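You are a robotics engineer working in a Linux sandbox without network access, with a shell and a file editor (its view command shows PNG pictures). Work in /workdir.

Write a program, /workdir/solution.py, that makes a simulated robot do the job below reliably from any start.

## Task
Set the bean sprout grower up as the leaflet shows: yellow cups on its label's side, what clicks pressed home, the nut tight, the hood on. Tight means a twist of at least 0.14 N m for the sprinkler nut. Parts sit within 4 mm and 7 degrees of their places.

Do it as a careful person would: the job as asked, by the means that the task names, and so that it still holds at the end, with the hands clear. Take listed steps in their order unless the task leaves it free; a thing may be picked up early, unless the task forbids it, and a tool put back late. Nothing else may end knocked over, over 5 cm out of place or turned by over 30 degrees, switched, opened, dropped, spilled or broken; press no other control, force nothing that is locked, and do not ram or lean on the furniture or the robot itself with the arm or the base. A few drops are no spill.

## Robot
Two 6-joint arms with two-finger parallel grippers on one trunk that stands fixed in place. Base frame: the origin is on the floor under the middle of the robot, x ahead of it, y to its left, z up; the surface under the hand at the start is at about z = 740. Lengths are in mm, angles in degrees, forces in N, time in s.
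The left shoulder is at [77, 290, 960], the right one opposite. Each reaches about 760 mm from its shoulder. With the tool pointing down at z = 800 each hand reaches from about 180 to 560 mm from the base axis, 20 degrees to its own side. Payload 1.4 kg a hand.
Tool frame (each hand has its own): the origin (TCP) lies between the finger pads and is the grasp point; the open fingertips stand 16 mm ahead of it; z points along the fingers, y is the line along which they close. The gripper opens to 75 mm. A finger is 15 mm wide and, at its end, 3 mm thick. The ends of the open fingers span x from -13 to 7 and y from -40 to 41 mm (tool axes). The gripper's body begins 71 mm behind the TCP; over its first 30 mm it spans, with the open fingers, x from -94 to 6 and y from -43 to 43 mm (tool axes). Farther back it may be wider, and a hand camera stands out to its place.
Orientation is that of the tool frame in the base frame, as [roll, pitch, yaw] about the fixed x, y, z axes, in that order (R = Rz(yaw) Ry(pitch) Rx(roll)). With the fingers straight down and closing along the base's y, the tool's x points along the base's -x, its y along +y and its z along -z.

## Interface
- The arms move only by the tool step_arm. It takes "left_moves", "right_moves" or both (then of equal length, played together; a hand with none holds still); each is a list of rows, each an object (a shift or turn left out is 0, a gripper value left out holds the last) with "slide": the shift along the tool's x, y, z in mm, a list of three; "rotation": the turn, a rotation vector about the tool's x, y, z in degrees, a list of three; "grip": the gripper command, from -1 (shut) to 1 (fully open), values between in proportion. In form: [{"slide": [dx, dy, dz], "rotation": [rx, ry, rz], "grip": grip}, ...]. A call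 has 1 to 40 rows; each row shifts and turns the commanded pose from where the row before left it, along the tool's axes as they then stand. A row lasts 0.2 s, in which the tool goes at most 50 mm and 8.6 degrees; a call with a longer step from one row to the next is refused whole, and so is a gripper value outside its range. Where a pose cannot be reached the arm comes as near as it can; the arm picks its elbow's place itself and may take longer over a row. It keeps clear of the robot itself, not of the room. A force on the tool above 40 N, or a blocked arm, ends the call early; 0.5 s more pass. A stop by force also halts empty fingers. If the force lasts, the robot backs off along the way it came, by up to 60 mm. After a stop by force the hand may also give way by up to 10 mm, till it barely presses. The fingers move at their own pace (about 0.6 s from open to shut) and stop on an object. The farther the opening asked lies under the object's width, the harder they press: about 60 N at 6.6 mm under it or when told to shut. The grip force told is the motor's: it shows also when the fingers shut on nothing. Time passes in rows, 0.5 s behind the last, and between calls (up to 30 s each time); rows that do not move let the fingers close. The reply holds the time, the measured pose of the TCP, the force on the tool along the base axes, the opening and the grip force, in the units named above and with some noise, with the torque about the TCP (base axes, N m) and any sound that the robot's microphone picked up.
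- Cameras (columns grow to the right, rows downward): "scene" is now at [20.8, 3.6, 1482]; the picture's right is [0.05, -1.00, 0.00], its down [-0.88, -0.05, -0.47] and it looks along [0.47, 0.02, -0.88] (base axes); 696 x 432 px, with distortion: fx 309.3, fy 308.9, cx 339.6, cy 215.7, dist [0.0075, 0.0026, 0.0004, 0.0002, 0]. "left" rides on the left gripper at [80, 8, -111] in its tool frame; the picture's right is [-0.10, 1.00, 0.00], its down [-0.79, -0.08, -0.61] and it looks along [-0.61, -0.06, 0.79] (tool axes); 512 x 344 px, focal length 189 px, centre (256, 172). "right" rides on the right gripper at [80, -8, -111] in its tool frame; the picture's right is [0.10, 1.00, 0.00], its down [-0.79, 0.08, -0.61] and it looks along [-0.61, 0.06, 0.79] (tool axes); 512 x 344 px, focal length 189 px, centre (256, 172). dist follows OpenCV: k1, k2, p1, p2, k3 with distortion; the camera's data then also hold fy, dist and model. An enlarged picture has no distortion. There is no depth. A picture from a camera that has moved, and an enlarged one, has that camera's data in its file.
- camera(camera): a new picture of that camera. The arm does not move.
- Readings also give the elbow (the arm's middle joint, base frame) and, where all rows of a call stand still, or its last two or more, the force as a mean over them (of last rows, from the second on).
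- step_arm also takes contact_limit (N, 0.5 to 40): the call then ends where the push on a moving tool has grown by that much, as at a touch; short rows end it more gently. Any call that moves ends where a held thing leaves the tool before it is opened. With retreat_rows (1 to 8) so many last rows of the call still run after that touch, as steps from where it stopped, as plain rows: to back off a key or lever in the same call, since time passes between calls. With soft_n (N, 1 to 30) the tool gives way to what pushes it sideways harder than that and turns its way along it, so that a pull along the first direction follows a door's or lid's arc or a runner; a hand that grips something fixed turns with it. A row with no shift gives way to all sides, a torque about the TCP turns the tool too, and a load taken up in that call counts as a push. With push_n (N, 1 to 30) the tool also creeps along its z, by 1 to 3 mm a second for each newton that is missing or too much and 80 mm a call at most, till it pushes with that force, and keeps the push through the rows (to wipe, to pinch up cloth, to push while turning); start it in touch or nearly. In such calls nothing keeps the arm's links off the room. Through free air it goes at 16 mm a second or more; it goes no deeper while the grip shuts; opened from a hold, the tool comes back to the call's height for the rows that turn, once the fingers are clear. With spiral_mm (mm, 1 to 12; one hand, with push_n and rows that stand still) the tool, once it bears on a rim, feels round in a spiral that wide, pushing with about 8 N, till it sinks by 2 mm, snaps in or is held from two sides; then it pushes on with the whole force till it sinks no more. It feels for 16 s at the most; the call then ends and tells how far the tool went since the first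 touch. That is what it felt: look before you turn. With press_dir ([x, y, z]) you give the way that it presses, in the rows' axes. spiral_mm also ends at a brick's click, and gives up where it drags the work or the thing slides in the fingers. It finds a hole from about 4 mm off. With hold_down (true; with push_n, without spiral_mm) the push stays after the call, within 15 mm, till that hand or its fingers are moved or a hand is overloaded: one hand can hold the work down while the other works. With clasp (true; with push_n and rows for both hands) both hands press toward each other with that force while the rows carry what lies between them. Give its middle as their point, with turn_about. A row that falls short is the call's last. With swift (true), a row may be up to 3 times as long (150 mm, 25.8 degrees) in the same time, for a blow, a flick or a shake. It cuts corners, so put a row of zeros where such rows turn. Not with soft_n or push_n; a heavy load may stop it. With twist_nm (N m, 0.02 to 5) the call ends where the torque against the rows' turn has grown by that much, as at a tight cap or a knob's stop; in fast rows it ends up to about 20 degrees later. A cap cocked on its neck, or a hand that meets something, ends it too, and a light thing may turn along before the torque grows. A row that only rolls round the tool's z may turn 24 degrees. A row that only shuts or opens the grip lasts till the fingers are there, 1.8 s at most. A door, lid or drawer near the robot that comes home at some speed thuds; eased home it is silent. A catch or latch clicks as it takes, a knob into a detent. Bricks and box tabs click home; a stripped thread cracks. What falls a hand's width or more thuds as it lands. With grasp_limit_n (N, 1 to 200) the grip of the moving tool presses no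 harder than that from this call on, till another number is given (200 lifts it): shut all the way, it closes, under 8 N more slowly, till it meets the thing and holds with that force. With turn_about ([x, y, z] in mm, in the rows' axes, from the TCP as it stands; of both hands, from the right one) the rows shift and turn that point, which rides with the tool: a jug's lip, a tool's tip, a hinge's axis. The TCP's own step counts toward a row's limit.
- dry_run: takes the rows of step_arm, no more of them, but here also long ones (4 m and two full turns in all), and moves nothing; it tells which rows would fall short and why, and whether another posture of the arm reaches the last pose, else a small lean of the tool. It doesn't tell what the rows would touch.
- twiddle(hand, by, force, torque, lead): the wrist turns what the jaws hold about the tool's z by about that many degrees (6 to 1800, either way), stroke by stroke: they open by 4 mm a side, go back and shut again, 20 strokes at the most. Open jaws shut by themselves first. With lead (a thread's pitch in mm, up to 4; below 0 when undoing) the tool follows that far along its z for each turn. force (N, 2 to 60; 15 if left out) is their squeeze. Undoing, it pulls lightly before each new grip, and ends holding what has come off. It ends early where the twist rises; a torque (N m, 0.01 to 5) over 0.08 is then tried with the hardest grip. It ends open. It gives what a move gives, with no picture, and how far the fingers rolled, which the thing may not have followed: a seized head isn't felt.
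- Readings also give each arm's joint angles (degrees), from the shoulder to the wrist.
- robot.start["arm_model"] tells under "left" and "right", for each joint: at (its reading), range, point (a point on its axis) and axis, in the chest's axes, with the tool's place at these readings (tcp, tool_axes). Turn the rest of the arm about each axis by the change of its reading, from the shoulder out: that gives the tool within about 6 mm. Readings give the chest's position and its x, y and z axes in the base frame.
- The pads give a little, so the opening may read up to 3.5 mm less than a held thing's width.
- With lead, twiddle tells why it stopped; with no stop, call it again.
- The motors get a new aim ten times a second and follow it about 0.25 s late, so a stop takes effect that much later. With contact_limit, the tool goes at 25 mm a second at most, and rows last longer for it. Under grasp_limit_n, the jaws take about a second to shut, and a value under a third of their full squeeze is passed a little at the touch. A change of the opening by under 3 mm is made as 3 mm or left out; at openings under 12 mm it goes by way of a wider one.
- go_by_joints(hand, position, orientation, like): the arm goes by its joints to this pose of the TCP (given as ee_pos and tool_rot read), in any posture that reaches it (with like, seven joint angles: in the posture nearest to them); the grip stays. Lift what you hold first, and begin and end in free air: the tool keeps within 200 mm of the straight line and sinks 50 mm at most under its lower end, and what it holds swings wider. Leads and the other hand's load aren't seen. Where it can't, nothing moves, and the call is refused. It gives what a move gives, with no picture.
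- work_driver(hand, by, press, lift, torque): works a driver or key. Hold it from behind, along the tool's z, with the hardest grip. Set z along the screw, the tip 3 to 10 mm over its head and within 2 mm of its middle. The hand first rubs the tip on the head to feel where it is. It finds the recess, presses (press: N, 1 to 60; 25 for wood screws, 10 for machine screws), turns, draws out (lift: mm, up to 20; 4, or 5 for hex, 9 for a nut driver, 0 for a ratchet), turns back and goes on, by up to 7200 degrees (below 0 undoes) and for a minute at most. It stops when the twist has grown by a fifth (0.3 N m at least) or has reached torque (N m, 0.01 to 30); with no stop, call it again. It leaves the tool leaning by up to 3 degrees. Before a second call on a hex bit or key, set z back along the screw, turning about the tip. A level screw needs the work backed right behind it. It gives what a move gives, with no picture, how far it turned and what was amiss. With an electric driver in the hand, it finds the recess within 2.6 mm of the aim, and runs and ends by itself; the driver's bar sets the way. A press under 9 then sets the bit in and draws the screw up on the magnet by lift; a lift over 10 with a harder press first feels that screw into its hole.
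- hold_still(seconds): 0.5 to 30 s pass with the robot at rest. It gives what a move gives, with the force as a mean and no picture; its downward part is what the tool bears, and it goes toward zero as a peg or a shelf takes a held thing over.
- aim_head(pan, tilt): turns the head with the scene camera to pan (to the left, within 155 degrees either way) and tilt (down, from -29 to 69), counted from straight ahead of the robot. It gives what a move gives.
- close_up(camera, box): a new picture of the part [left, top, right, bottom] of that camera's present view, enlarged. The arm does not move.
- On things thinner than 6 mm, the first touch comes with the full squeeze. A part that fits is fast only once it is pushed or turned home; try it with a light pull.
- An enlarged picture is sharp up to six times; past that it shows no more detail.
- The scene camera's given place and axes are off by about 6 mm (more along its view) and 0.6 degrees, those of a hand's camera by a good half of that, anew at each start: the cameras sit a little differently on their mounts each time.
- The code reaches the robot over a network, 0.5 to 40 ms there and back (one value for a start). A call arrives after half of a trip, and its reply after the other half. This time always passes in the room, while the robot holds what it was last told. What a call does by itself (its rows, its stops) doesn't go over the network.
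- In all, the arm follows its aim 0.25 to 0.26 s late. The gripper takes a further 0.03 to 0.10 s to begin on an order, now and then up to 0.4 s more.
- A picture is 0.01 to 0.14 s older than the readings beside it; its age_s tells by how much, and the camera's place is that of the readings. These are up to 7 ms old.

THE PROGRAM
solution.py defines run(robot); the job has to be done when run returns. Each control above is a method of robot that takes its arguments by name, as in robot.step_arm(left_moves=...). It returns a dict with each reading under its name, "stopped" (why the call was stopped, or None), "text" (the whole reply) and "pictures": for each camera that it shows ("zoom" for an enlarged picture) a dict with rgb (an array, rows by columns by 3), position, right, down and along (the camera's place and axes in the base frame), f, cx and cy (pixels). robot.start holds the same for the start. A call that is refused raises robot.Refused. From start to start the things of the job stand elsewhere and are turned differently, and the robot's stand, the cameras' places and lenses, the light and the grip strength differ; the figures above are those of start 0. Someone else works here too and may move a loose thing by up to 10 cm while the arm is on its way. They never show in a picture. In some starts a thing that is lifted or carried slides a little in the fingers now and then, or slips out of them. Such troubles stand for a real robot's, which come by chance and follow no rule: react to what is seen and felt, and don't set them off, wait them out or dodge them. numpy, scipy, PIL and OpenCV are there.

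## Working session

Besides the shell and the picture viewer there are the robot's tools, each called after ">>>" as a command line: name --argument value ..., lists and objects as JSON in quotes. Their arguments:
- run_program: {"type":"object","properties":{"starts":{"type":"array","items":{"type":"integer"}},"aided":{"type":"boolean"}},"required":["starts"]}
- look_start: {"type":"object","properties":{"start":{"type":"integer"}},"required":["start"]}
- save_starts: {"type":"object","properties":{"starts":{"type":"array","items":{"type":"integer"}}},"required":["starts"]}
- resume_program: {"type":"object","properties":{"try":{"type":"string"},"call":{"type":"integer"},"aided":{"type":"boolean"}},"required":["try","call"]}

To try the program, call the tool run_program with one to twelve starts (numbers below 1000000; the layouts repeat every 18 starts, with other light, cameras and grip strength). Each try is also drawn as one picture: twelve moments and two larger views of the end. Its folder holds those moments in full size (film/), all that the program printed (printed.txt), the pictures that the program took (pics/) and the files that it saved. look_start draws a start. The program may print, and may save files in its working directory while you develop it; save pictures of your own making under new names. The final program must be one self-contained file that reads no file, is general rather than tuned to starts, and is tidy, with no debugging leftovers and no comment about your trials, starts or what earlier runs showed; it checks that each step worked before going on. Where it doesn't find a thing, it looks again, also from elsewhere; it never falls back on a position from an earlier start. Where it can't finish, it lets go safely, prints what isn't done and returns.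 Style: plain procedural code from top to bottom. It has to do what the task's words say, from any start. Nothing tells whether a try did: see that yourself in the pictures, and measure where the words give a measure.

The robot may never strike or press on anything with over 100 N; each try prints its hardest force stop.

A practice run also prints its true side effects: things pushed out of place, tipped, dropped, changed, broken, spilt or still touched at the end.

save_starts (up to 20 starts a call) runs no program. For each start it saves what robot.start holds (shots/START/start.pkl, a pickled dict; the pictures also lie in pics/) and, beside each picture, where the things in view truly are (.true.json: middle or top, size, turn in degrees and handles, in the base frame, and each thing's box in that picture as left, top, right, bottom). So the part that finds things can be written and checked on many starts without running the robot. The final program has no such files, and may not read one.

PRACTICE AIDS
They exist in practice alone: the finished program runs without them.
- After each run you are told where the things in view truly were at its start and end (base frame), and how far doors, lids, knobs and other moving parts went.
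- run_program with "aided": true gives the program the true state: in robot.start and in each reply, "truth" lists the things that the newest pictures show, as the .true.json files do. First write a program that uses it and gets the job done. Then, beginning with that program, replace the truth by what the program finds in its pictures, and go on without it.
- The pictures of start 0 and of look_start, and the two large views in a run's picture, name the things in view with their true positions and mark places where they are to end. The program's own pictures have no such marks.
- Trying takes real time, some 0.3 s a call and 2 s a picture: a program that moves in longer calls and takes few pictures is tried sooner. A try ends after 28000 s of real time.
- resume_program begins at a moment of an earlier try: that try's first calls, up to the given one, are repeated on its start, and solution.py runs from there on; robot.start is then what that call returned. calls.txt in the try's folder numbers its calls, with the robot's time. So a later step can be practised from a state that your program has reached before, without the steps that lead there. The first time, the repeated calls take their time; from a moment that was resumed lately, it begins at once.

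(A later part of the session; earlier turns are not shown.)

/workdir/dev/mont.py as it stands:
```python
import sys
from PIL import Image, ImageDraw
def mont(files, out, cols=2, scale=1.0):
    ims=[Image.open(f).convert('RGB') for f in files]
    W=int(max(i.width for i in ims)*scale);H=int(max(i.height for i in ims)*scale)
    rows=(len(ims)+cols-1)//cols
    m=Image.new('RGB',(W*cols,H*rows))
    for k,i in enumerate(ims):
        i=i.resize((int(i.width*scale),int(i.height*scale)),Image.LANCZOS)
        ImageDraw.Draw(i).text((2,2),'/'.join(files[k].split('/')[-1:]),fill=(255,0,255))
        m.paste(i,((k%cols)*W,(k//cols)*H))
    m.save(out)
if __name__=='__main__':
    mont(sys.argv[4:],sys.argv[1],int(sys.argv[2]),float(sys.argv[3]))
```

```bash
cd /workdir; sed -n 241,513p src/7_job.py
```

```text
        show('on', hand_view(arm, outline(thing), 30), [(SHAPES[thing['kind']], T)], screens(arm, thing), 0)  #D
        straight(arm, shifted(touch, -pull * out), 4, free=False, push=2)
        note('drawn', apply(tool(arm), [0, 0, 16]) - far_edge(thing, out), arm['q'])  #D
        show('drawn', hand_view(arm, outline(thing) - pull * out, 50), [(SHAPES[thing['kind']], shifted(T, -pull * out))], screens(arm, thing), 0)  #D
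        straight(arm, shifted(tool(arm), 30 * UP), 6)
    forget(thing)
    return True


def restage(things):
    """Move one of some parts that no single grip takes to the seat."""
    plans = [(*choose_move(arm, thing), arm, thing) for thing in things for arm in ARMS.values()]
    cost, grip, down, arm, thing = min(plans, key=lambda plan: plan[0])
    if cost > 420 and draw_nearer(thing):
        return
    if not np.isfinite(cost):
        raise Trouble('no hand can take the %s' % thing['name'])
    if take(arm, thing, grip):
        goal = down @ inv(grip) @ arm['grip']
        put_down(arm, frame(goal[:3, 3], down[:3, :3]))
        forget(thing)


def landing(arm, tip, height):
    """The joints and the place of a point on the tool, once the shoulder alone has lowered it to a height."""
    q = arm['q'].copy()
    for _ in range(3):
        point = apply(tool(arm, q), tip)
        q[1] += (height - point[2]) / rates(arm, point, q)[2, 1]
    return q, point


def line_up(arm, mouth, play, tries=12):
    """Trim the wrist until lowering the shoulder would bring the part's foot onto the mouth."""
    tip = inv(arm['grip'])[:3, 3]
    for _ in range(tries):
        q, point = landing(arm, tip, mouth[2])
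        miss = (mouth - point)[:2]
        note('line', miss, 'gap %.1f' % (apply(tool(arm), tip)[2] - mouth[2]))  #D
        if np.linalg.norm(miss) < play:
            return
        J = rates(arm, point, q)
        J = J[:2] - np.outer(J[:2, 1], J[2] / J[2, 1])
        step = np.zeros(6)
        step[[3, 4]] = np.linalg.solve(J[:, [3, 4]], miss)
        rolled = np.linalg.solve(J[:, [3, 5]], miss)
        if abs(step[4]) < 0.3 and np.abs(rolled - [step[3], 0]).max() < 2.5:
            step[4], step[[3, 5]] = 0, rolled
        nudge(arm, np.clip(step, -2, 2) * (np.abs(step) * np.linalg.norm(J, axis=0) > 0.55 * play))


def poise(arm, seat, height, drop):
    """Bring the part to where the shoulder alone lowers it, by drop mm, to this height over its seat."""
    over = seat @ frame([0, 0, height])
    q = joints(arm, over @ arm['grip'])[0]
    q[1] += drop / rates(arm, over[:3, 3], q)[2, 1]
    straight(arm, tool(arm, q), 8)


def lower(arm, height):
    """Lower the part's foot to a height by the shoulder alone, so that the other joints' friction holds them."""
    ahead = lag(arm, arm['q'])
    aim = landing(arm, inv(arm['grip'])[:3, 3], height)[0] + ahead + np.eye(6)[1] * arm['band']
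    send(arm, list(np.linspace(arm['q'] + ahead, aim, 5)) + [aim])


def height_over(arm, seat):
    return (inv(seat) @ tool(arm) @ inv(arm['grip']))[2, 3]


def look_at_work(arm, base):
    """Find the base and the held part afresh; where the base fits ill, seek it more widely.

    The deck is found together with the riser that stands in it."""
    group = [base] + [t for t in fitted() if (base['kind'], t['kind']) == ('deck', 'riser')]
    wide, near = sight_grower(arm, outline(base), 10), check_load(arm)
    shape, blockers, best, best_score = shape_of(group), screens(arm, *group), base['pose'], -1
    for reach, spin, count in ((3, 0.5, 0), (7.5, 10 if base['kind'] == 'cross' else 1.2, 24)):
        doubt = np.r_[np.array([1, 1, 0.5, 0.3, 0.3]) * reach / 3, spin]
        draws = np.random.default_rng(0).normal(size=(count, 6)) * doubt
        guesses = [base['pose']] + [base['pose'] @ frame(d[:3], rotmat(d[3:])) for d in draws]
        T = locate(wide, shape, guesses, reach, doubt, blockers, 1 + count // 4, 3)[0]
        T, score, _ = refine([wide, near], shape, T, doubt, blockers, (4, 3, 3, 2, 2))
        show('base', wide, [(shape, T)], blockers, score, (inv(base['pose']) @ T)[:3, 3], rotvec((inv(base['pose']) @ T)[:3, :3]))  #D
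        if score > best_score + 0.15:
            best, best_score = T, score
        if score > 0.6:
            break
    if base['kind'] in ('deck', 'cross') and best_score > 0.45:
        move_along(group, base['pose'] @ levelled(inv(base['pose']) @ best, 0))
    return best


def press_home(arm, most):
    """Press what the fingers hold down, harder and harder till it clicks, and ease off."""
    for force in (3, 6, 10, 15, 20, 25, 30):
        if force <= most and not clicked():
            press(arm, force)
            note('press', force, tool(arm)[:3, 3])  #D
    press(arm, 0)


def shift_to(arm, seat):
    """Raise a part a little off its seat, and set it down at a place close by."""
    poise(arm, seat, 0, 4)
    line_up(arm, seat[:3, 3], 0.8, 4)
    lower(arm, seat[2, 3] - 3)
    press(arm, 0)


def centre_up(arm, base, place):
    """Shift a part that has play on its seat to the middle of its place in the tank."""
    for _ in range(2):
        seat, tank = look_at_work(arm, base) @ place, THINGS['tank']['pose']
        x, y, z = apply(inv(tank), seat[:3, 3])
        seat[:3, 3] = apply(tank, [40 * round(x / 40), 40 * round(y / 40), z]) + SEEN_OFF
        note('centre', (inv(seat) @ arm['held']['pose'])[:3, 3], '%.1f %.1f' % (x, y))  #D
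        if np.linalg.norm((inv(seat) @ arm['held']['pose'])[:2, 3]) < (1.7 if base['kind'] == 'tank' else 2.4):
            return
        shift_to(arm, seat)


def insert(arm, base, place):
    """Bring the held part into its place, which is given in the frame of the base."""
    thing = arm['held']
    kind, entry = thing['kind'], PARTS[thing['kind']]['entry']
    travel(arm, base['pose'] @ place @ frame([0, 0, entry + 22]) @ arm['grip'])
    check_load(arm)
    sight_grower(arm, outline(THINGS['tank']))
    arm['tried'].append(base['pose'] @ place @ arm['grip'])
    for offset in RETRIES:
        goal = base['pose'] @ place @ arm['grip']
        if gaps(goal[None], hand_balls(arm['hand'], arm['width']), in_the_way(arm)).min() < -1.5:
            raise Trouble('the %s has slid too far in the fingers' % thing['name'])
        listen_anew()
        poise(arm, base['pose'] @ place, entry, 6.5)
        seat = look_at_work(arm, base) @ place
        mouth = apply(seat, [0, 0, entry])
        away = unit((mouth - (tool(arm) @ arm['mount'])[:3, 3]) * [1, 1, 0])
        line_up(arm, mouth + offset[0] * away + offset[1] * np.cross(UP, away), PARTS[kind]['play'])
        lower(arm, mouth[2] - 9)
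        where(arm, seat, 'lowered')  #D
        if height_over(arm, seat) > entry - 4:
            press_home(arm, 3)
            where(arm, seat, 'pushed')  #D
        if height_over(arm, seat) > entry - 3 and not clicked() and kind in ('riser', 'cross'):
            feel_in(arm)
            where(arm, seat, 'felt')  #D
        if height_over(arm, seat) > entry - 3 and not clicked():
            continue
        if kind in ('cup', 'cross'):
            set_fingers(arm, 0, LIGHT)
        if not clicked() and (kind in CLICKING or height_over(arm, seat) > 4):
            straight(arm, seat @ frame([0, 0, -2]) @ arm['grip'], 6, free=False)
            where(arm, seat, 'down')  #D
        if height_over(arm, seat) > 6 and not clicked() and kind == 'riser':
            feel_in(arm)
            where(arm, seat, 'felt')  #D
        press_home(arm, 30 if kind in CLICKING else 3)
        where(arm, seat, 'eased')  #D
        deep_enough = entry - 6 if kind == 'cross' else 4       # the cross slides on by itself
        if clicked() if kind in CLICKING else height_over(arm, seat) < deep_enough:
            if kind in ('deck', 'cup', 'weight'):
                centre_up(arm, base, place)
            return
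        set_fingers(arm, 0, PARTS[kind]['squeeze'])
    raise Trouble('the %s does not go in' % thing['name'])


def seated(view, kind, seat, blockers, reach=6):
    """The pose of a part, if the view shows it on its seat."""
    depths, yaws = ((0, -4, -8), (0, 9, 18, 27)) if kind == 'nut' else ((0,), (0,))
    guesses = [seat @ frame([0, 0, z], turn(2, yaw)) for z in depths for yaw in yaws]
    T, score, _ = locate(view, SHAPES[kind], guesses, reach, [2, 2, 3, 1.5, 1.5, 3], blockers)
    off = inv(seat) @ T
    heights = apply(off, ring(SOLIDS[kind][0][4], 0, 8))[:, 2]
    show('placed', view, [(SHAPES[kind], T)], blockers, score, off[:3, 3], rotvec(off[:3, :3]))  #D
    least, aside = (0.56, 4) if kind == 'hood' else (0.48, 7)
    if score > least and np.linalg.norm(off[:2, 3]) < aside and heights.max() < 4.5 and heights.min() > min(depths) - 6:
        yaw = heading(off) if kind in ('deck', 'cross', 'nut', 'hood') else 0
        return seat @ frame(off[:3, 3] * [kind != 'riser', kind != 'riser', kind == 'nut'], turn(2, yaw))


def cocked(view, seat, blockers):
    """The pose of the cross, if the view shows it wedged on the riser above its seat."""
    slants = rotmat(np.concatenate([np.zeros((1, 3))] + [ring(slant, 0, 4) for slant in (12, 24, 36)]))
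    guesses = [seat @ frame([0, 0, z], turn(2, yaw) @ R) for z in (10, 20) for yaw in range(0, 90, 10) for R in slants]
    T, score, _ = locate(view, SHAPES['cross'], guesses, 6, [2, 2, 3, 8, 8, 5], blockers, 16)
    show('stuck', view, [(SHAPES['cross'], T)], blockers, score, (inv(seat) @ T)[:3, 3], rotvec((inv(seat) @ T)[:3, :3]), tilt(T))  #D
    if score > 0.55:
        ray = unit(T[:3, 3] - view['pose'][:3, 3])      # the riser tells how far off it is
        return shifted(T, ray * ((seat - T)[:2, 3] @ ray[:2]) / (ray[:2] @ ray[:2]))


def share_out(loose, seats):
    """The plan for the first seat, where the loose parts are shared out among the seats as suits the arms best."""
    rise = HOOD_RISE if loose[0]['kind'] == 'hood' else PARTS[loose[0]['kind']]['entry'] + 22
    plans = [[min(((*choose_grip(arm, thing, seat, rise), arm, thing) for arm in ARMS.values()), key=lambda plan: plan[0])
              for thing in loose] for seat in seats[:len(loose)]]
    costs = [[min(plan[0], 1500 - 100 * k) for plan in row] for k, row in enumerate(plans)]
    return plans[0][linear_sum_assignment(costs)[1][0]]


def fit(name, places):
    """Take a loose part of this name to the first of some places, each a base and a pose in its frame.

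    Gives the part, or None if it is not there yet."""
    kind, loose, (base, place) = name.split()[-1], [t for t in named(name) if not t['fitted']], places[0]
    if not loose:
        raise Trouble('no %s is found' % name)
    cost, grip, yaw, arm, thing = share_out(loose, [each['pose'] @ at for each, at in places])
    note('plan', arm['hand'], name, 'cost %.0f' % cost, 'lean %.0f' % np.degrees(np.arccos(-grip[2, 2])), thing['pose'][:3, 3])  #D
    if not np.isfinite(cost):
        return restage(loose)
    if not take(arm, thing, grip):
        return None
    SCENE['may be seated'] = True
    if kind == 'hood':
        cover(arm, base['pose'] @ place @ frame(R=turn(2, yaw)))
        let_go(arm)
        view, blockers = grower_view(np.concatenate([hand_faces(arm), faces_of([thing])])), hand_faces(arm)
    else:
        insert(arm, base, place @ frame(R=turn(2, yaw)))
        let_go(arm)
        view = hand_view(arm, outline(thing), 25)
        view['pose'] = sight_grower(arm, outline(THINGS['tank']))['pose']
        blockers = np.zeros((0, 3, 3))
    T = seated(view, kind, base['pose'] @ place, np.concatenate([blockers, screens(arm, thing)]))
    if T is None:
        raise Trouble('the %s does not sit right' % name)
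    thing.update(pose=T, fitted=True)
    return thing


# ---------------------------------------------------------------- the nut

NUT_OPEN, PITCH = 42, 1.25
TWIST = 0.26        # N m: well over the 0.14 that counts as tight


def choose_stroke():
    """The arm, the lean, and the first and last heading of the best stroke for turning the nut."""
    yaws, leans, options = np.arange(-180, 180, 3), np.arange(20, 51, 5), []
    things = [t for t in THINGS.values() if t['kind'] not in ('nut', 'cross', 'riser')]
    for arm in ARMS.values():
        for lean in leans:
            poses = frame(THINGS['nut']['pose'][:3, 3]) @ grip_pose('nut', yaws, lean + 0 * yaws)
            able = (joints(arm, poses)[1] > 5) & (gaps(poses, hand_balls(arm['hand'], NUT_OPEN), things).min(1) > 5)
            for span in np.split(yaws[able], np.flatnonzero(np.diff(yaws[able]) > 3) + 1):
                if len(span) > 14:
                    length = min(np.ptp(span), 162)
                    merit = length - 2 * lean + 0.01 * np.ptp(span)
                    options.append((merit, arm, lean, span.mean() + length / 2, span.mean() - length / 2))
    if not options:
        raise Trouble('no arm can turn the nut')
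    return max(options, key=lambda option: option[0])[1:]


def look_at_nut(arm):
    """Find the nut and the cross afresh. Gives the gap that is left between them."""
    nut, cross = THINGS['nut'], THINGS['cross']
    view, height = hand_view(arm, outline(cross), 6), nut['pose'][2, 3] - cross['pose'][2, 3]
    N, score, _ = locate(view, SHAPES['nut'], [nut['pose'] @ frame(R=turn(2, a)) for a in (0, 9, 18, 27)], 12,
                         [2, 2, 2, 0.3, 0.3, 6], hand_faces(arm), 4, 5)
    show('nut', view, [(SHAPES['nut'], N)], hand_faces(arm), score, (inv(nut['pose']) @ N)[:3, 3], heading(N))  #D
    nut['pose'] = N
    C, cross_score, _ = locate(view, SHAPES['cross'], N @ frame([0, 0, -height], turn(2, np.arange(0, 90, 4))), 2.5,
                               [0.1, 0.1, 2, 0.3, 0.3, 4], screens(arm, cross), 3, 5)
    shift = C[:3, 3] - cross['pose'][:3, 3]
    show('cross', view, [(SHAPES['cross'], C)], screens(arm, cross), cross_score, shift, heading(C))  #D
    if min(score, cross_score) < 0.35:
        raise Trouble('the nut and the cross are not seen on the riser')
    for thing in fitted():
```

```bash
cd /workdir; sed -n 145,392p src/6_survey.py; sed -n 505,540p runs/065_start194/calls.txt | cut -c1-220; ls runs/065_start194/pics | awk -F_ '$1>495 && $1<545' | tr '\n' ' '
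```

```text
        yield frame(spots[k], turns[which[k]])
        best[np.linalg.norm(spots - spots[k], axis=1) < 40] = -9


def patches(view, name):
    """Where patches of a part's colour lie that may be that part, each with a rank (low is likely)."""
    colour, _, area = KIT[name]
    mask, known, around = painted(view, colour), False, painted(view, 'ground')
    for thing in THINGS.values():
        if thing['kind'] in SHAPES and thing['kind'] != 'board':
            hull = silhouette(view, faces_of([thing]))
            known = known | hull
            if thing['name'] not in KIT or KIT[thing['name']][0] == colour:
                mask[hull] = 0
    _, _, boxes, middles = cv2.connectedComponentsWithStats(cv2.morphologyEx(mask, cv2.MORPH_OPEN, np.ones((2, 2))))
    found, eye = [], view['pose'][:3, 3]
    for (left, top, wide, high, size), (u, v) in zip(boxes[1:], middles[1:]):
        ray = view['pose'][:3, :3] @ np.r_[([u, v] - view['centre']) / view['f'], 1]
        depth = (BOARD + 0.9 * half_height(name.split()[-1]) - eye[2]) / min(ray[2], -0.05)
        point, share, pad = eye + depth * ray, size * (depth / view['f']) ** 2 / area, int(25 * view['f'] / depth)
        if 0.04 < share < 4 and 140 < point[0] < 900 and abs(point[1]) < 850:
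            ground = around[max(top - pad, 0):top + high + pad, max(left - pad, 0):left + wide + pad].mean()
            found.append((abs(np.log(share)) + known[int(v), int(u)] + 8 * max(0.3 - ground, 0), point))
    return found


def resting(kind, T, eye):
    """Slide a pose to where the part lies on something: seen from afar, along the line of sight to the
    farthest such place in view; seen from close by, straight up or down."""
    middle, things = apply(T, [0, 0, half_height(kind)]), [t for t in THINGS.values() if t['kind'] not in ('robot', 'hood')]
    far = np.linalg.norm(middle - eye) > 500
    shifts = np.arange(-220, 90, 0.7)[:, None] * unit(middle - eye) if far else np.arange(-40, 25, 0.5)[:, None] * -UP
    supports = [t for t in things if t['fitted'] or t['kind'] in ('table', 'board', 'deck')]
    free = gaps(shifted(T, shifts), part_balls(kind), supports).min(1) > -0.3
    shifts = shifts[:-1][free[:-1] & ~free[1:] & (middle[2] + shifts[:-1, 2] > TABLE)]
    if len(shifts) == 0:
        return shifted(T, 999 * UP)
    shown = shifts[in_sight(eye, middle + shifts + 6 * UP, supports)]
    return shifted(T, shown[-1] if len(shown) else shifts[-1])


def standing_out(view, name, shape, T, blockers):
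    """How much more of a part's colour the view shows on the shape than round it."""
    faces, mask = apply(inv(view['pose']) @ T, shape['faces']), painted(view, KIT[name][0])
    middles = faces.mean(1)
    area = np.maximum(-(np.cross(faces[:, 1] - faces[:, 0], faces[:, 2] - faces[:, 0]) * middles).sum(1), 0)
    middles = middles[np.searchsorted(np.cumsum(area), (np.arange(80) + 0.5) / 80 * area.sum())]
    middles = middles[~hidden(middles, apply(inv(view['pose']), blockers))]
    if len(middles) == 0:
        return 0.0
    middle = faces.mean((0, 1))
    around = middle + ring(np.linalg.norm(faces - middle, axis=2).max() + 6, 0, 40)
    on, beside = (sample(view, mask, apply(view['pose'], points))[0].mean() for points in (middles, around))
    return on - beside


def identify(view, name, middle, reach, blockers, yaws=None):
    """Fit a part near a point, upright or else lying any way. Gives its pose and how sure that is."""
    kind, eye, found = name.split()[-1], view['pose'][:3, 3], []
    down = frame([0, 0, -half_height(kind)])
    shape, repeat = moved(SHAPES[kind], down), 36 if kind == 'nut' else PARTS[kind]['repeat']
    standing = join(shape, moved(SHAPES['holder'], down)) if kind == 'riser' else shape
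    upright = turn(2, np.arange(0, repeat, 9) if yaws is None else yaws)
    leaning = rotmat(np.random.default_rng(0).normal(size=(50, 3)) * [16, 16, 0]) @ turn(2, 37 * np.arange(50))
    on_its_side = turn(1, 120 if kind == 'weight' else 90) @ turn(2, [0, 18] if kind == 'nut' else [0])
    lying = (turn(2, np.arange(0, 360, 9))[:, None] @ on_its_side).reshape(-1, 3, 3)
    tumbled = Rotation.random(260 if repeat == 90 else 130, random_state=0).as_matrix()
    enough = 0.55 if kind in ('hood', 'deck', 'riser') else 0.92 if kind == 'cap' else 0.75
    depth = 0.03 * np.linalg.norm(middle - eye) + 8

    def drawn(form, T, blockers, margin):
        points = edge_points(view, form, T, blockers, 900, margin)[0]
        return len(np.unique(pixels(view, apply(inv(view['pose']) @ T, points)) // 4, axis=0))

    for form, turns, slant in ((standing, upright, 0.3), (shape, leaning, 8), (shape, lying, 8), (shape, tumbled, 12)):
        doubt = [depth] * 3 + [slant, slant, 6]
        for T, score, _ in fits(view, form, frame(middle, turns), reach, doubt, blockers, 2 + len(turns) // 12):
            length = drawn(form, T, blockers, -3)
            raw = score; sup = weakest_support(view, form, T, blockers); col = standing_out(view, name, shape, T, blockers)  #D
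            score = min(score, 1.6 * weakest_support(view, form, T, blockers))
            score *= 1 if kind == 'hood' else np.clip(standing_out(view, name, shape, T, blockers) / 0.3, 0, 1)
            score *= min(length / (0.65 * drawn(form, T, None, 999) + 10), 1)
            found.append((score * length ** 0.5 * (1 - slant / 120), score, T))
            DEV[id(T)] = 'raw %.2f sup %.2f col %.2f' % (raw, sup, col)  #D
        _, score, T = max(found, key=lambda each: each[0])
        if score > enough:
            break
    why = DEV[id(T)]; [DEV.pop(id(f[2]), 0) for f in found]  #D
    if kind == 'cross' and tilt(T) > 90:
        T = T @ frame(R=turn(0, 180))
    T = (levelled(T, T[2, 3]) if tilt(T) < 6 else T) @ down
    rest = resting(kind, T, eye)
    furniture = [t for t in THINGS.values() if t['kind'] in ('robot', 'basket', 'leaflet')]
    if (rest[2, 3] > 900 or np.linalg.norm(rest[:3, 3] - T[:3, 3]) > 1.5 * depth
            or gaps(rest[None], part_balls(kind), furniture).min() < -15):
        why += ' IMPLAUSIBLE %.2f' % score  #D
        score = 0
    show(kind, view, [(SHAPES[kind], rest)], blockers, score, rest[:3, 3], 'tilt %.0f' % tilt(T), 'depth %.1f' % (T[2, 3] - rest[2, 3]), why)  #D
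    return T if kind == 'cross' and T[2, 3] > rest[2, 3] else rest, score - 0.2 * (kind == 'cap')


def look_for(name, views, look, least):
    """Enlarge the likeliest patches in the views, until all parts of this name are found or no patch is left."""
    tried, radius = [], 8 + np.sqrt(KIT[name][2])
    while name in missing() and len(tried) < 3 + 2 * KIT[name][1]:
        ranked = sorted((patch for view in views for patch in patches(view, name)), key=lambda patch: patch[0])
        points = [point for _, point in ranked if all(np.linalg.norm(point - other) > 12 for other in tried)]
        if not points:
            return
        tried.append(points[0])
        view, blockers = look(points[0][None], 18 + radius)
        view['grey'] = views[0]['grey']
        T, score = identify(view, name, points[0], 8 + 0.4 * radius, blockers)
        if score > least and all(np.linalg.norm(T[:3, 3] - other['pose'][:3, 3]) > 15 for other in named(name)):
            add(name, T)


def scene_look(points, margin):
    """An enlarged scene picture, and what may hide things in it; the edge of the robot's body is given some room."""
    return scene_view(points, margin), np.concatenate([faces_of(THINGS.values()), SHAPES['robot']['faces'] + [3, 0, 0]])


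def find_tank(view, depths, doubt):
    """The pose of the empty tank, sought at these distances along the line of sight from the board's level.

    Its white spigot tells on which side the label is."""
    for guess in sweep(view, SHAPES['tank'], BOARD, turn(2, np.arange(0, 90, 6)), 4):
        near, blockers = scene_look(apply(guess, oblong(92, 92, 40)), 45)
        guesses = shifted(guess, np.outer(depths, unit(guess[:3, 3] - view['pose'][:3, 3])))
        guesses = np.concatenate([guesses @ frame(R=turn(2, yaw)) for yaw in (0, -3, 3, -6, 6)])
        T, score, _ = locate(near, SHAPES['tank'], guesses, 25, doubt, blockers, len(depths))
        show('tank', near, [(SHAPES['tank'], T)], blockers, score, T[:3, 3], heading(T))  #D
        if score > 0.45:
            spigots = [sample(near, near['tone'], apply(T @ Q, ring(2, 16, 8, (0, -48))))[0].mean() for Q in QUARTERS]
            return T @ QUARTERS[np.argmax(spigots)]
    raise Trouble('the tank is not seen')


def follow_tank(view):
    """Find the tank again with all that is in it: it stands loose and may have been moved."""
    shape, blockers = shape_of(fitted()), faces_of([t for t in THINGS.values() if not t['fitted']])
    best, best_score = None, 0.25
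    likely = sweep(view, shape, BOARD, turn(2, heading(SCENE['tank']) + np.arange(-42, 43, 6)), 12)
    for guess in [SCENE['tank']] + [T for T in likely if np.linalg.norm((T - SCENE['tank'])[:3, 3]) < 150][:3]:
        near = scene_view(apply(guess, np.vstack([oblong(92, 92, 0), oblong(92, 92, 100)])), 30)
        T, score, _ = locate(near, shape, guess @ frame(R=turn(2, [0, -3, 3])), 16, [8, 8, 1, 0.1, 0.1, 3], blockers)
        show('retank', near, [(shape, T)], blockers, score, (inv(SCENE['tank']) @ T)[:3, 3], heading(T) - heading(SCENE['tank']))  #D
        if score > best_score:
            best, best_score = levelled(T, BOARD), score + 0.05
        if score > 0.42:
            break
    if best is None:
        raise Trouble('the tank is not seen')
    SCENE['tank'] = best
    move_along(fitted(), best)


def missing():
    return [name for name, (_, number, _) in KIT.items() if len(named(name)) < number]


def find_furniture(view):
    """Find what stands on the table beside the board, to keep clear of it."""
    for kind, turns in (('basket', turn(2, np.arange(0, 180, 6))),
                        ('leaflet', turn(2, np.arange(-30, 31, 3)) @ turn(1, 29.5))):
        found = [refine([view], SHAPES[kind], T, [8, 8, 2, 0.3, 0.3, 2], None, (5, 4, 3, 2))
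                 for T in sweep(view, SHAPES[kind], TABLE, turns)]
        T, score, _ = max(found, key=lambda each: each[1])
        show(kind, view, [(SHAPES[kind], T)], None, score)  #D
        if score > 0.35:
            add(kind, T)


def look_around(pan):
    """Take a new scene picture and find the tank in it; till it is found, also aim the head and find all that stands fixed."""
    if 'tank' in THINGS:
        view = SCENE['lens'] = make_view(SCENE['robot'].camera(camera='scene')['pictures']['scene'], SCENE['pose'])
        view['grey'] = grey_of(view)
        return follow_tank(view)
    for thing in named('board') + named('basket') + named('leaflet'):
        forget(thing)
    order(ARMS['left'], 'aim_head', pan=pan, tilt=56)
    view = SCENE['lens'] = make_view(SCENE['robot'].camera(camera='scene')['pictures']['scene'])
    # the camera's told place is worst along its view; the size at which the tank shows sets that right
    SCENE['pose'] = view['pose']
    height = find_tank(view, range(-48, 49, 8), [12, 12, 12, 0.6, 0.6, 3])[2, 3]
    SCENE['pose'] = view['pose'] = shifted(view['pose'], view['pose'][:3, 2] * (BOARD - height) / view['pose'][2, 2])
    find_board(view)
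    find_furniture(view)
    view['grey'] = grey_of(view)
    SCENE['tank'] = levelled(find_tank(view, [0, -4, 4], [8, 8, 1, 0.1, 0.1, 3]), BOARD)
    add('tank', SCENE['tank'])['fitted'] = True


def survey(names, least):
    """Find the missing parts of these names with the scene camera."""
    view = SCENE['lens']
    for name in [name for name in missing() if name in names and name in ('hood', 'deck')]:
        for guess in sweep(view, SHAPES[name], BOARD, turn(2, np.arange(0, 90, 6))):
            middle = apply(guess, [0, 0, half_height(name)])
            near, blockers = scene_look(middle[None], 150)
            T, score = identify(dict(near, grey=view['grey']), name, middle, 16, blockers, [heading(guess)])
            if score > least:
                add(name, T)
                break
    views = [dict(half, grey=view['grey']) for half in halves(THINGS['board']['pose'])]
    for name in names:
        look_for(name, views, scene_look, least)
    for name, stand in (('riser', 'holder'), ('cross', 'peg')):
        for thing in named(name):
            if stand not in THINGS and tilt(thing['pose']) < 6 and thing['pose'][2, 3] < BOARD + 14:
                add(stand, levelled(thing['pose'], BOARD))


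def search(name, least):
    """Take a hand's camera to where it sees what the scene camera does not, and then over all the rest."""
    things = [t for t in THINGS.values() if t['kind'] not in ('table', 'board')]
    spots = apply(THINGS['board']['pose'], lattice(range(-195, 200, 30), range(-540, 601, 30), 14))
    spots = spots[gaps(frame(spots), np.zeros((1, 4)), things).min(1) > 0]
    worth = np.where(in_sight(SCENE['pose'][:3, 3], spots, things), 0.03, 1)
    worth *= 1 + 2 * (np.abs(spots - spots.mean(0))[:, 1] < 450)
    hints = [point for rank, point in patches(SCENE['lens'], name) if rank < 2.5]
    spots, worth, options = np.vstack([spots, *hints]), np.r_[worth, [40] * len(hints)], []
    for arm in ARMS.values():
        points = lattice(range(270, 600, 80), SIDE[arm['hand']] * np.arange(0, 600, 110), 950)
        out = points - shoulder(arm['hand'])
        outward = np.degrees(np.arctan2(out[:, 1], out[:, 0]))
        poses = np.concatenate([tool_pose(points, outward + aside, -5) for aside in (-50, 0, 50)])
        own_fingers = apply(inv(arm['mount']), fingers(75, 4)['faces'])
        for T in poses[(joints(arm, poses)[1] > 8) & (gaps(poses, hand_balls(arm['hand'], 75), things).min(1) > 35)]:
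            eye = T @ arm['mount']
            seen = apply(inv(eye), spots)
            shown = (np.abs(seen[:, :2]) < seen[:, 2:] * [1.15, 0.75]).all(1) & (np.linalg.norm(seen, axis=1) < 400)
            shown[shown] = in_sight(eye[:3, 3], spots[shown], things) & ~hidden(seen[shown], own_fingers)
            options.append((arm, T, shown))
    for _ in range(6):
        if name not in missing():
            return
        arm, T, shown = max(options, key=lambda option: worth[option[2]].sum())
        note('search', missing(), arm['hand'], T[:3, 3], heading(T), worth[shown].sum(), worth.sum())  #D
        worth[shown] *= 0.02
        park_others(arm)
        travel(arm, T, 75, 35)
        view = hand_view(arm, tool(arm)[None, :3, 3], 999)
        view['grey'] = grey_of(view)
        look_for(name, [view], lambda points, margin: (hand_view(arm, points, margin), screens(arm)), least)


505 697.3 s close_up
506 699.7 s step_arm
507 699.8 s close_up
508 701.0 s step_arm
509 702.1 s step_arm
510 703.2 s step_arm
511 703.3 s close_up
512 704.7 s step_arm
513 706.2 s step_arm
514 706.2 s close_up
515 711.8 s step_arm
516 711.8 s close_up
517 712.1 s close_up
518 714.4 s step_arm
519 714.4 s close_up
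520 715.0 s close_up
521 717.0 s step_arm
522 718.7 s step_arm
523 720.5 s step_arm
524 722.2 s step_arm
525 723.5 s step_arm
526 724.9 s step_arm
527 732.4 s step_arm
528 733.1 s go_by_joints
529 734.3 s step_arm
530 736.1 s step_arm
531 737.4 s step_arm
532 738.7 s step_arm
533 739.7 s step_arm
534 741.4 s step_arm
535 741.4 s close_up
536 741.5 s close_up
537 743.2 s hold_still
538 744.0 s go_by_joints
539 745.0 s hold_still
540 745.7 s go_by_joints
496_zoom.json 496_zoom.png 499_zoom.json 499_zoom.png 502_zoom.json 502_zoom.png 503_zoom.json 503_zoom.png 505_zoom.json 505_zoom.png 506_zoom.json 506_zoom.png 514_zoom.json 514_zoom.png 515_zoom.json 515_zoom.png 518_zoom.json 518_zoom.png 519_zoom.json 519_zoom.png 523_zoom.json 523_zoom.png 526_zoom.json 526_zoom.png 528_zoom.json 528_zoom.png 531_zoom.json 531_zoom.png 533_zoom.json 533_zoom.png 534_zoom.json 534_zoom.png 536_zoom.json 536_zoom.png 537_zoom.json 537_zoom.png 542_zoom.json 542_zoom.png 543_zoom.json 543_zoom.png 
```

```bash
cd /workdir; sed -n 500,560p runs/065_start194/calls.txt | cut -c1-160 | tr '\n' ';'; ls runs/065_start194/pics | awk -F_ '$1>505 && $1<575' | grep png | tr '\n' ' '; python3 dev/mont.py /tmp/m.png 5 0.5 $(ls runs/065_start194/pics/*.png | awk -F'/' '{split($NF,a,"_"); if (a[1]>=514 && a[1]<=560) print}')
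```

```text
500 685.2 s close_up;501 685.2 s close_up;502 690.7 s step_arm;503 690.7 s close_up;504 697.3 s step_arm;505 697.3 s close_up;506 699.7 s step_arm;507 699.8 s close_up;508 701.0 s step_arm;509 702.1 s step_arm;510 703.2 s step_arm;511 703.3 s close_up;512 704.7 s step_arm;513 706.2 s step_arm;514 706.2 s close_up;515 711.8 s step_arm;516 711.8 s close_up;517 712.1 s close_up;518 714.4 s step_arm;519 714.4 s close_up;520 715.0 s close_up;521 717.0 s step_arm;522 718.7 s step_arm;523 720.5 s step_arm;524 722.2 s step_arm;525 723.5 s step_arm;526 724.9 s step_arm;527 732.4 s step_arm;528 733.1 s go_by_joints;529 734.3 s step_arm;530 736.1 s step_arm;531 737.4 s step_arm;532 738.7 s step_arm;533 739.7 s step_arm;534 741.4 s step_arm;535 741.4 s close_up;536 741.5 s close_up;537 743.2 s hold_still;538 744.0 s go_by_joints;539 745.0 s hold_still;540 745.7 s go_by_joints;541 750.7 s step_arm;542 750.7 s camera;543 751.7 s close_up;544 752.0 s close_up;545 753.4 s close_up;546 753.5 s close_up;547 753.5 s close_up;548 763.8 s step_arm;549 763.8 s close_up;550 770.2 s step_arm;551 770.2 s close_up;552 770.3 s close_up;553 775.0 s close_up;554 783.7 s step_arm;555 784.4 s go_by_joints;556 788.8 s step_arm;557 788.8 s close_up;558 788.9 s close_up;559 795.3 s step_arm;560 795.3 s close_up;506_zoom.png 514_zoom.png 515_zoom.png 518_zoom.png 519_zoom.png 523_zoom.png 526_zoom.png 528_zoom.png 531_zoom.png 533_zoom.png 534_zoom.png 536_zoom.png 537_zoom.png 542_zoom.png 543_zoom.png 546_zoom.png 547_zoom.png 549_zoom.png 551_zoom.png 554_zoom.png 558_zoom.png 561_zoom.png 563_zoom.png 564_zoom.png 566_zoom.png 567_zoom.png 
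```

View /tmp/m.png

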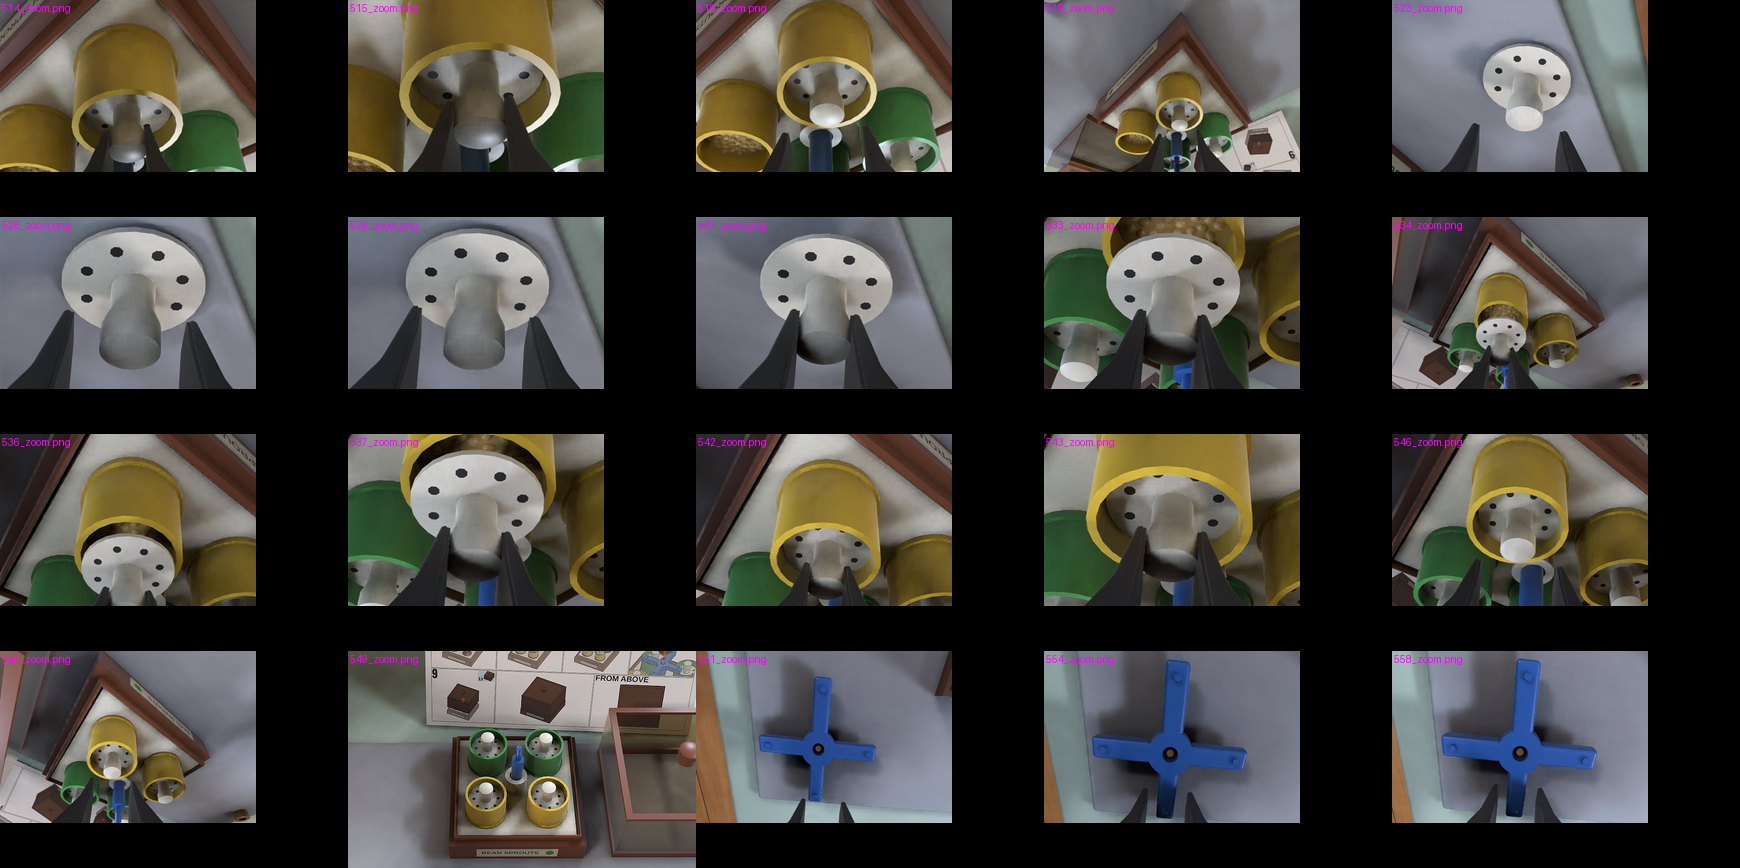

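```bash
cd /workdir; python3 dev/mont.py /tmp/m.png 4 0.8 $(ls runs/065_start194/pics/*.png | awk -F'/' '{split($NF,a,"_"); if (a[1]>=561) print}' | head -16)
```

```text
(no output)
```

View /tmp/m.png

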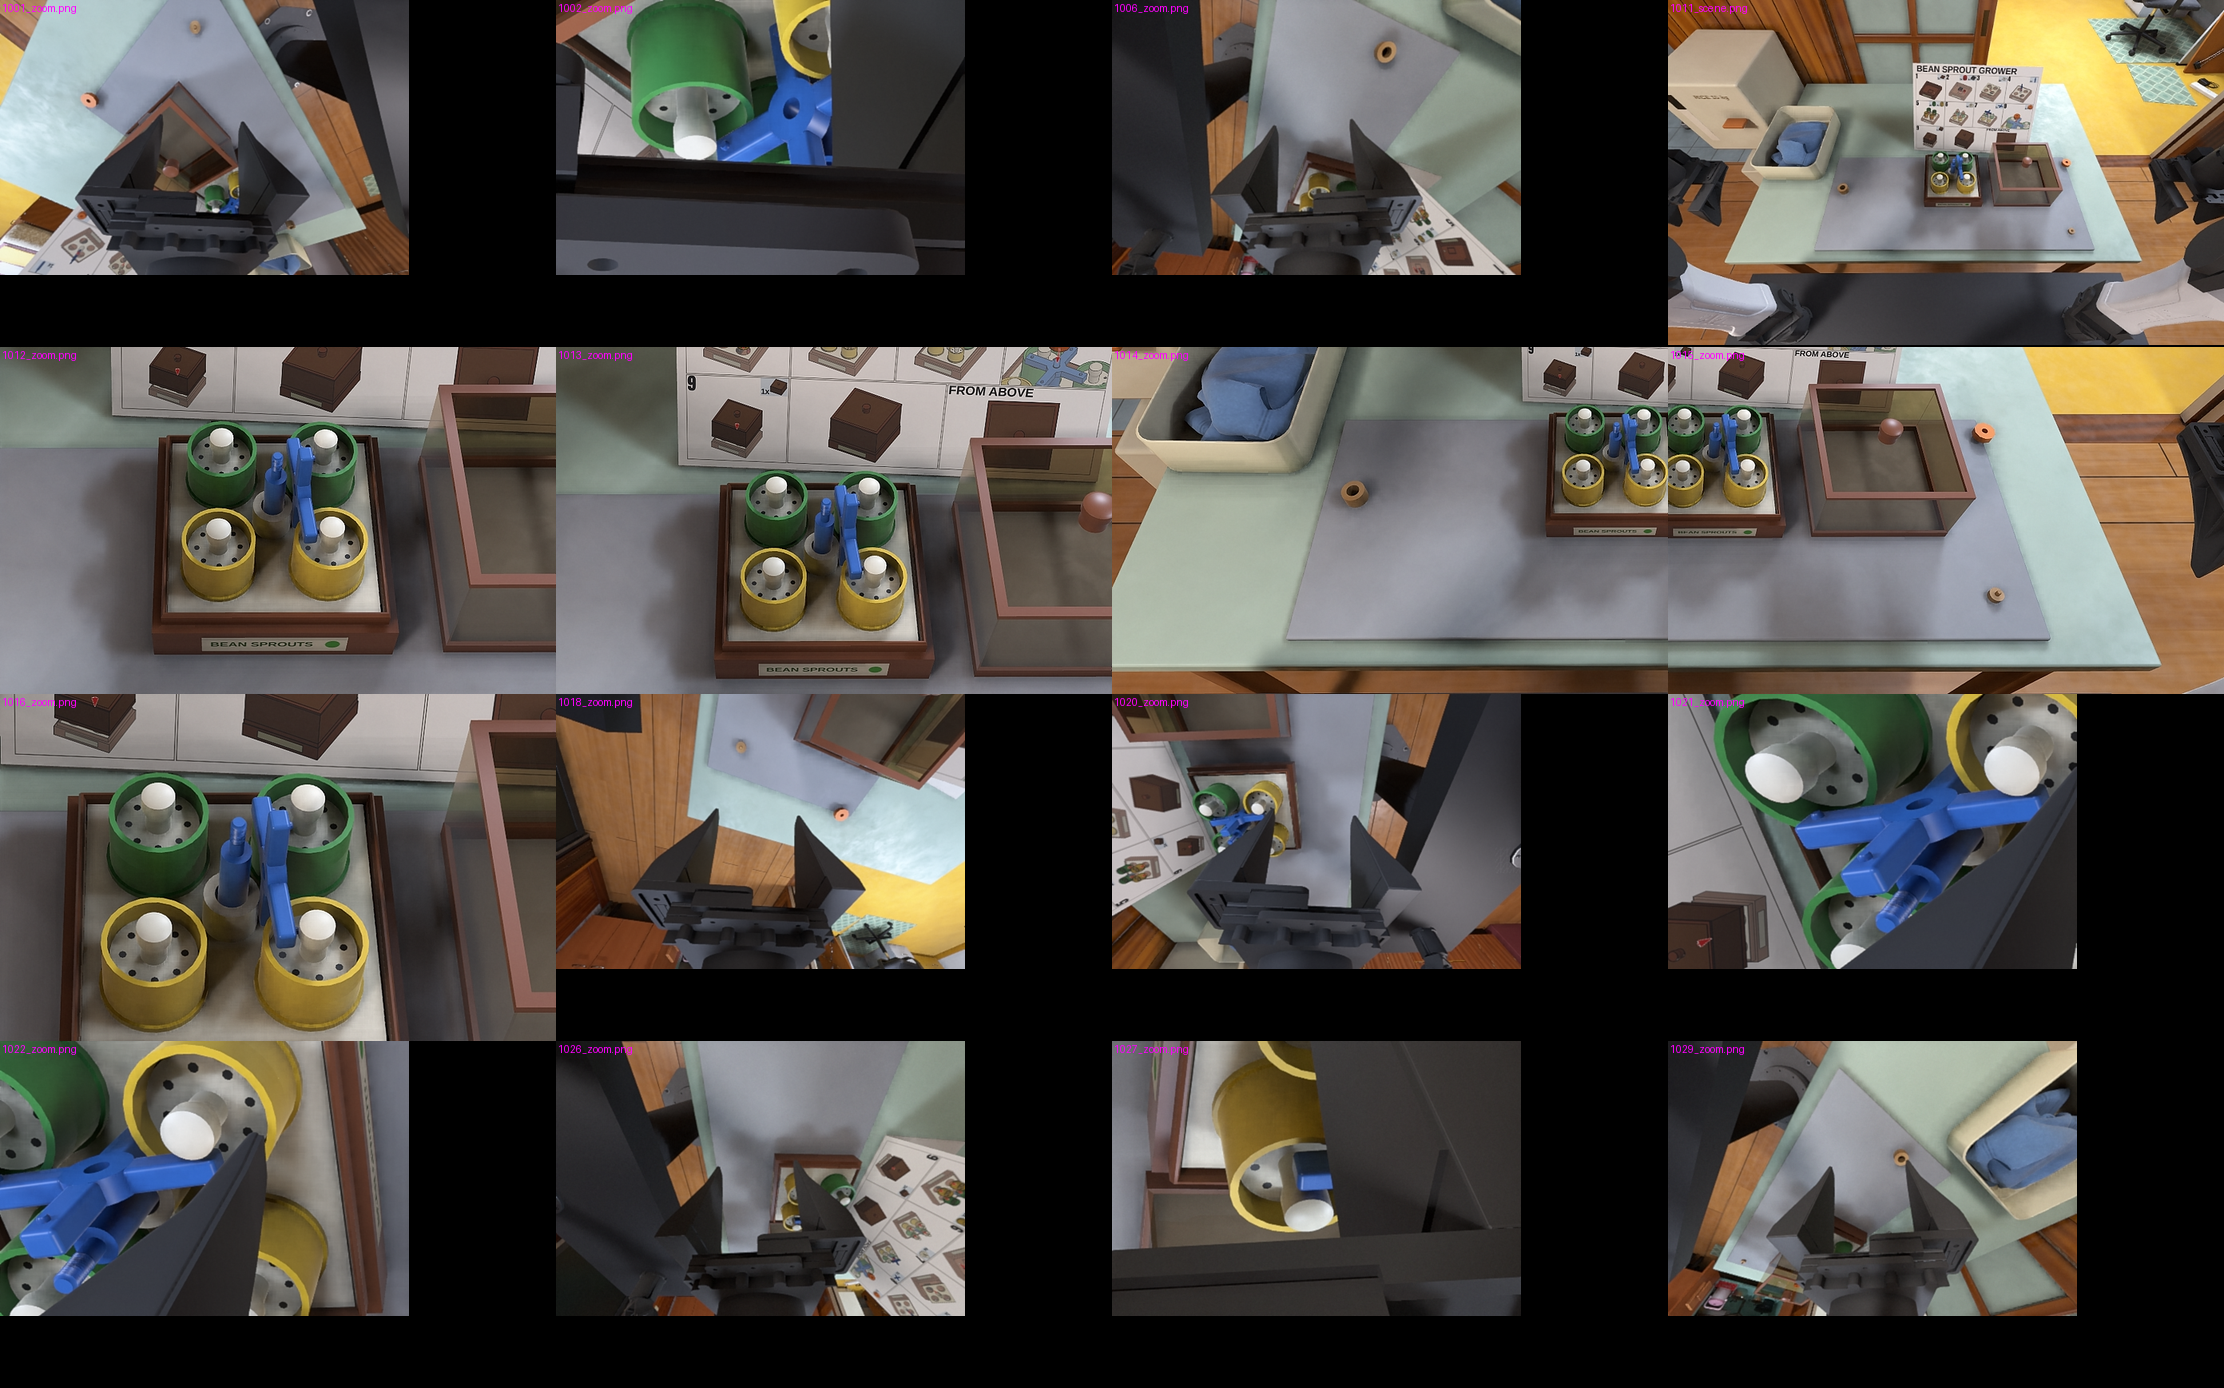

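```bash
cd /workdir; python3 dev/mont.py /tmp/m.png 4 0.9 $(ls runs/065_start194/pics/*.png | awk -F'/' '{split($NF,a,"_"); if (a[1]+0>=561 && a[1]+0<=600) print}' | head -12); sed -n 1,60p src/3_parts.py | grep -n -i cross; grep -n "cross" src/3_parts.py; grep -n "^def " src/4_arm.py src/5_look.py; sed -n '/^def check_load/,/^def /p' src/5_look.py; sed -n '/^def feel_in/,/^def /p' src/4_arm.py
```

```text
32:    'cross': join(lathe([(4.5, 4), (4.5, 0), (13.1, 0), (13.1, 10), (4.5, 10), (4.5, 4)]),
59:    'cross': [(0, 0, 0, 10, 45, 5.6, 0, 99), (0, 0, 0, 10, 5.6, 45, 0, 99), (0, 0, 0, 10, 13.2, 13.2, 13.2, 99)],
32:    'cross': join(lathe([(4.5, 4), (4.5, 0), (13.1, 0), (13.1, 10), (4.5, 10), (4.5, 4)]),
59:    'cross': [(0, 0, 0, 10, 45, 5.6, 0, 99), (0, 0, 0, 10, 5.6, 45, 0, 99), (0, 0, 0, 10, 13.2, 13.2, 13.2, 99)],
75:    'cross': dict(width=11.2, tips=-1, waist=6, out=28, facets=90, squeeze=50, free=15, repeat=90, entry=25, play=0.5, weight=0),
src/4_arm.py:15:def told_pose(reply, hand):
src/4_arm.py:19:def new_arm(robot, hand):
src/4_arm.py:32:def tool(arm, q=None):
src/4_arm.py:37:def joints(arm, T):
src/4_arm.py:46:def rates(arm, point, q=None):
src/4_arm.py:52:def wind_up(arm, q, point, force):
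src/4_arm.py:57:def lag(arm, q, push=0):
src/4_arm.py:63:def listen(reply):
src/4_arm.py:68:def order(arm, control, **arguments):
src/4_arm.py:84:def relax(arm):
src/4_arm.py:96:def send(arm, aims, width=None, pressing=False, **how):
src/4_arm.py:127:def clicked():
src/4_arm.py:132:def popped():
src/4_arm.py:137:def listen_anew():
src/4_arm.py:142:def learn_lag(arm, way):
src/4_arm.py:151:def glide(arm, path, rest=2, free=True, push=0, **how):
src/4_arm.py:166:def straight(arm, T, stride=12, **how):
src/4_arm.py:177:def settle(arm, T, tolerance=1.5):
src/4_arm.py:187:def nudge(arm, step):
src/4_arm.py:196:def press(arm, force):
src/4_arm.py:203:def feel_in(arm):
src/4_arm.py:210:def set_fingers(arm, width, squeeze=200):
src/4_arm.py:216:def in_the_way(arm, *leave_out):
src/4_arm.py:220:def clearance(arm, poses, balls, things):
src/4_arm.py:226:def load_balls(arm):
src/4_arm.py:234:def backed_off(arm, T):
src/4_arm.py:243:def spaced(arm, corners, stride):
src/4_arm.py:253:def travel(arm, T, width=None, margin=22):
src/4_arm.py:295:def park(arm):
src/4_arm.py:301:def park_others(arm):
src/5_look.py:4:def close_up(robot, camera, lens, pose, points, margin):
src/5_look.py:16:def hand_view(arm, points, margin):
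src/5_look.py:24:def scene_view(points, margin):
src/5_look.py:28:def outline(thing):
src/5_look.py:32:def faces_of(things):
src/5_look.py:37:def hand_faces(arm):
src/5_look.py:41:def screens(arm, *wanted):
src/5_look.py:50:def find_mount(arm):
src/5_look.py:60:def bias_rates(arm, T):
src/5_look.py:66:def sight(arm, view, shape, expected, doubt, blockers, least=0.35, gate=np.inf):
src/5_look.py:92:def fitted():
src/5_look.py:97:def shape_of(group):
src/5_look.py:102:def move_along(group, T):
src/5_look.py:109:def sight_grower(arm, around, margin=25):
src/5_look.py:120:def heading(T):
src/5_look.py:124:def check_load(arm):
def check_load(arm):
    """See how the held part sits in the fingers; where it is not as it was, seek it more widely."""
    thing, pads = arm['held'], frame([0, 0, 9])
    shape = moved(SHAPES[thing['kind']], inv(pads) @ inv(arm['grip']))
    axis, best = arm['grip'][2, :3], (None, 0)
    for doubt, count in ((1, 5), (4, 40)):
        arm['held']['pose'] = tool(arm) @ inv(arm['grip'])
        view, blockers = hand_view(arm, outline(thing), 4 + 4 * doubt), screens(arm, thing)
        draws = np.random.default_rng(0).normal(size=(count, 3)) * doubt * [1.5, 1.5, 0.5]
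        guesses = [tool(arm) @ pads @ frame([0, 0, c], turn(1, a) @ rotmat(b * axis)) for a, b, c in [(0, 0, 0), *draws]]
        F, score, _ = locate(view, shape, guesses, 4 * doubt, np.array([1, 0.5, 1, 0.7, 2, 1.5]) * doubt, blockers, 2 + doubt)
        slip = inv(tool(arm) @ pads) @ F
        show('load', view, [(shape, F)], blockers, score, slip[:3, 3], rotvec(slip[:3, :3]), arm['width'], DEV['reply'][arm['hand'] + '_finger_force'])  #D
        if score > best[1] + 0.03:
            best = slip, score
        if score > 0.55:
            break
    if best[1] < 0.3:
        raise Trouble('the %s is not seen in the fingers' % thing['name'])
    arm['grip'] = arm['grip'] @ pads @ inv(best[0]) @ inv(pads)
    thing['pose'] = tool(arm) @ inv(arm['grip'])
    return view
def feel_in(arm):
    """Feel round in a spiral until the held part sinks, and push it on."""
    down = -tool(arm)[2, :3]
    order(arm, 'step_arm', **{arm['hand'] + '_moves': [{}] * 5}, push_n=12, spiral_mm=4, press_dir=down.tolist())
    relax(arm)


def set_fingers(arm, width, squeeze=200):
```

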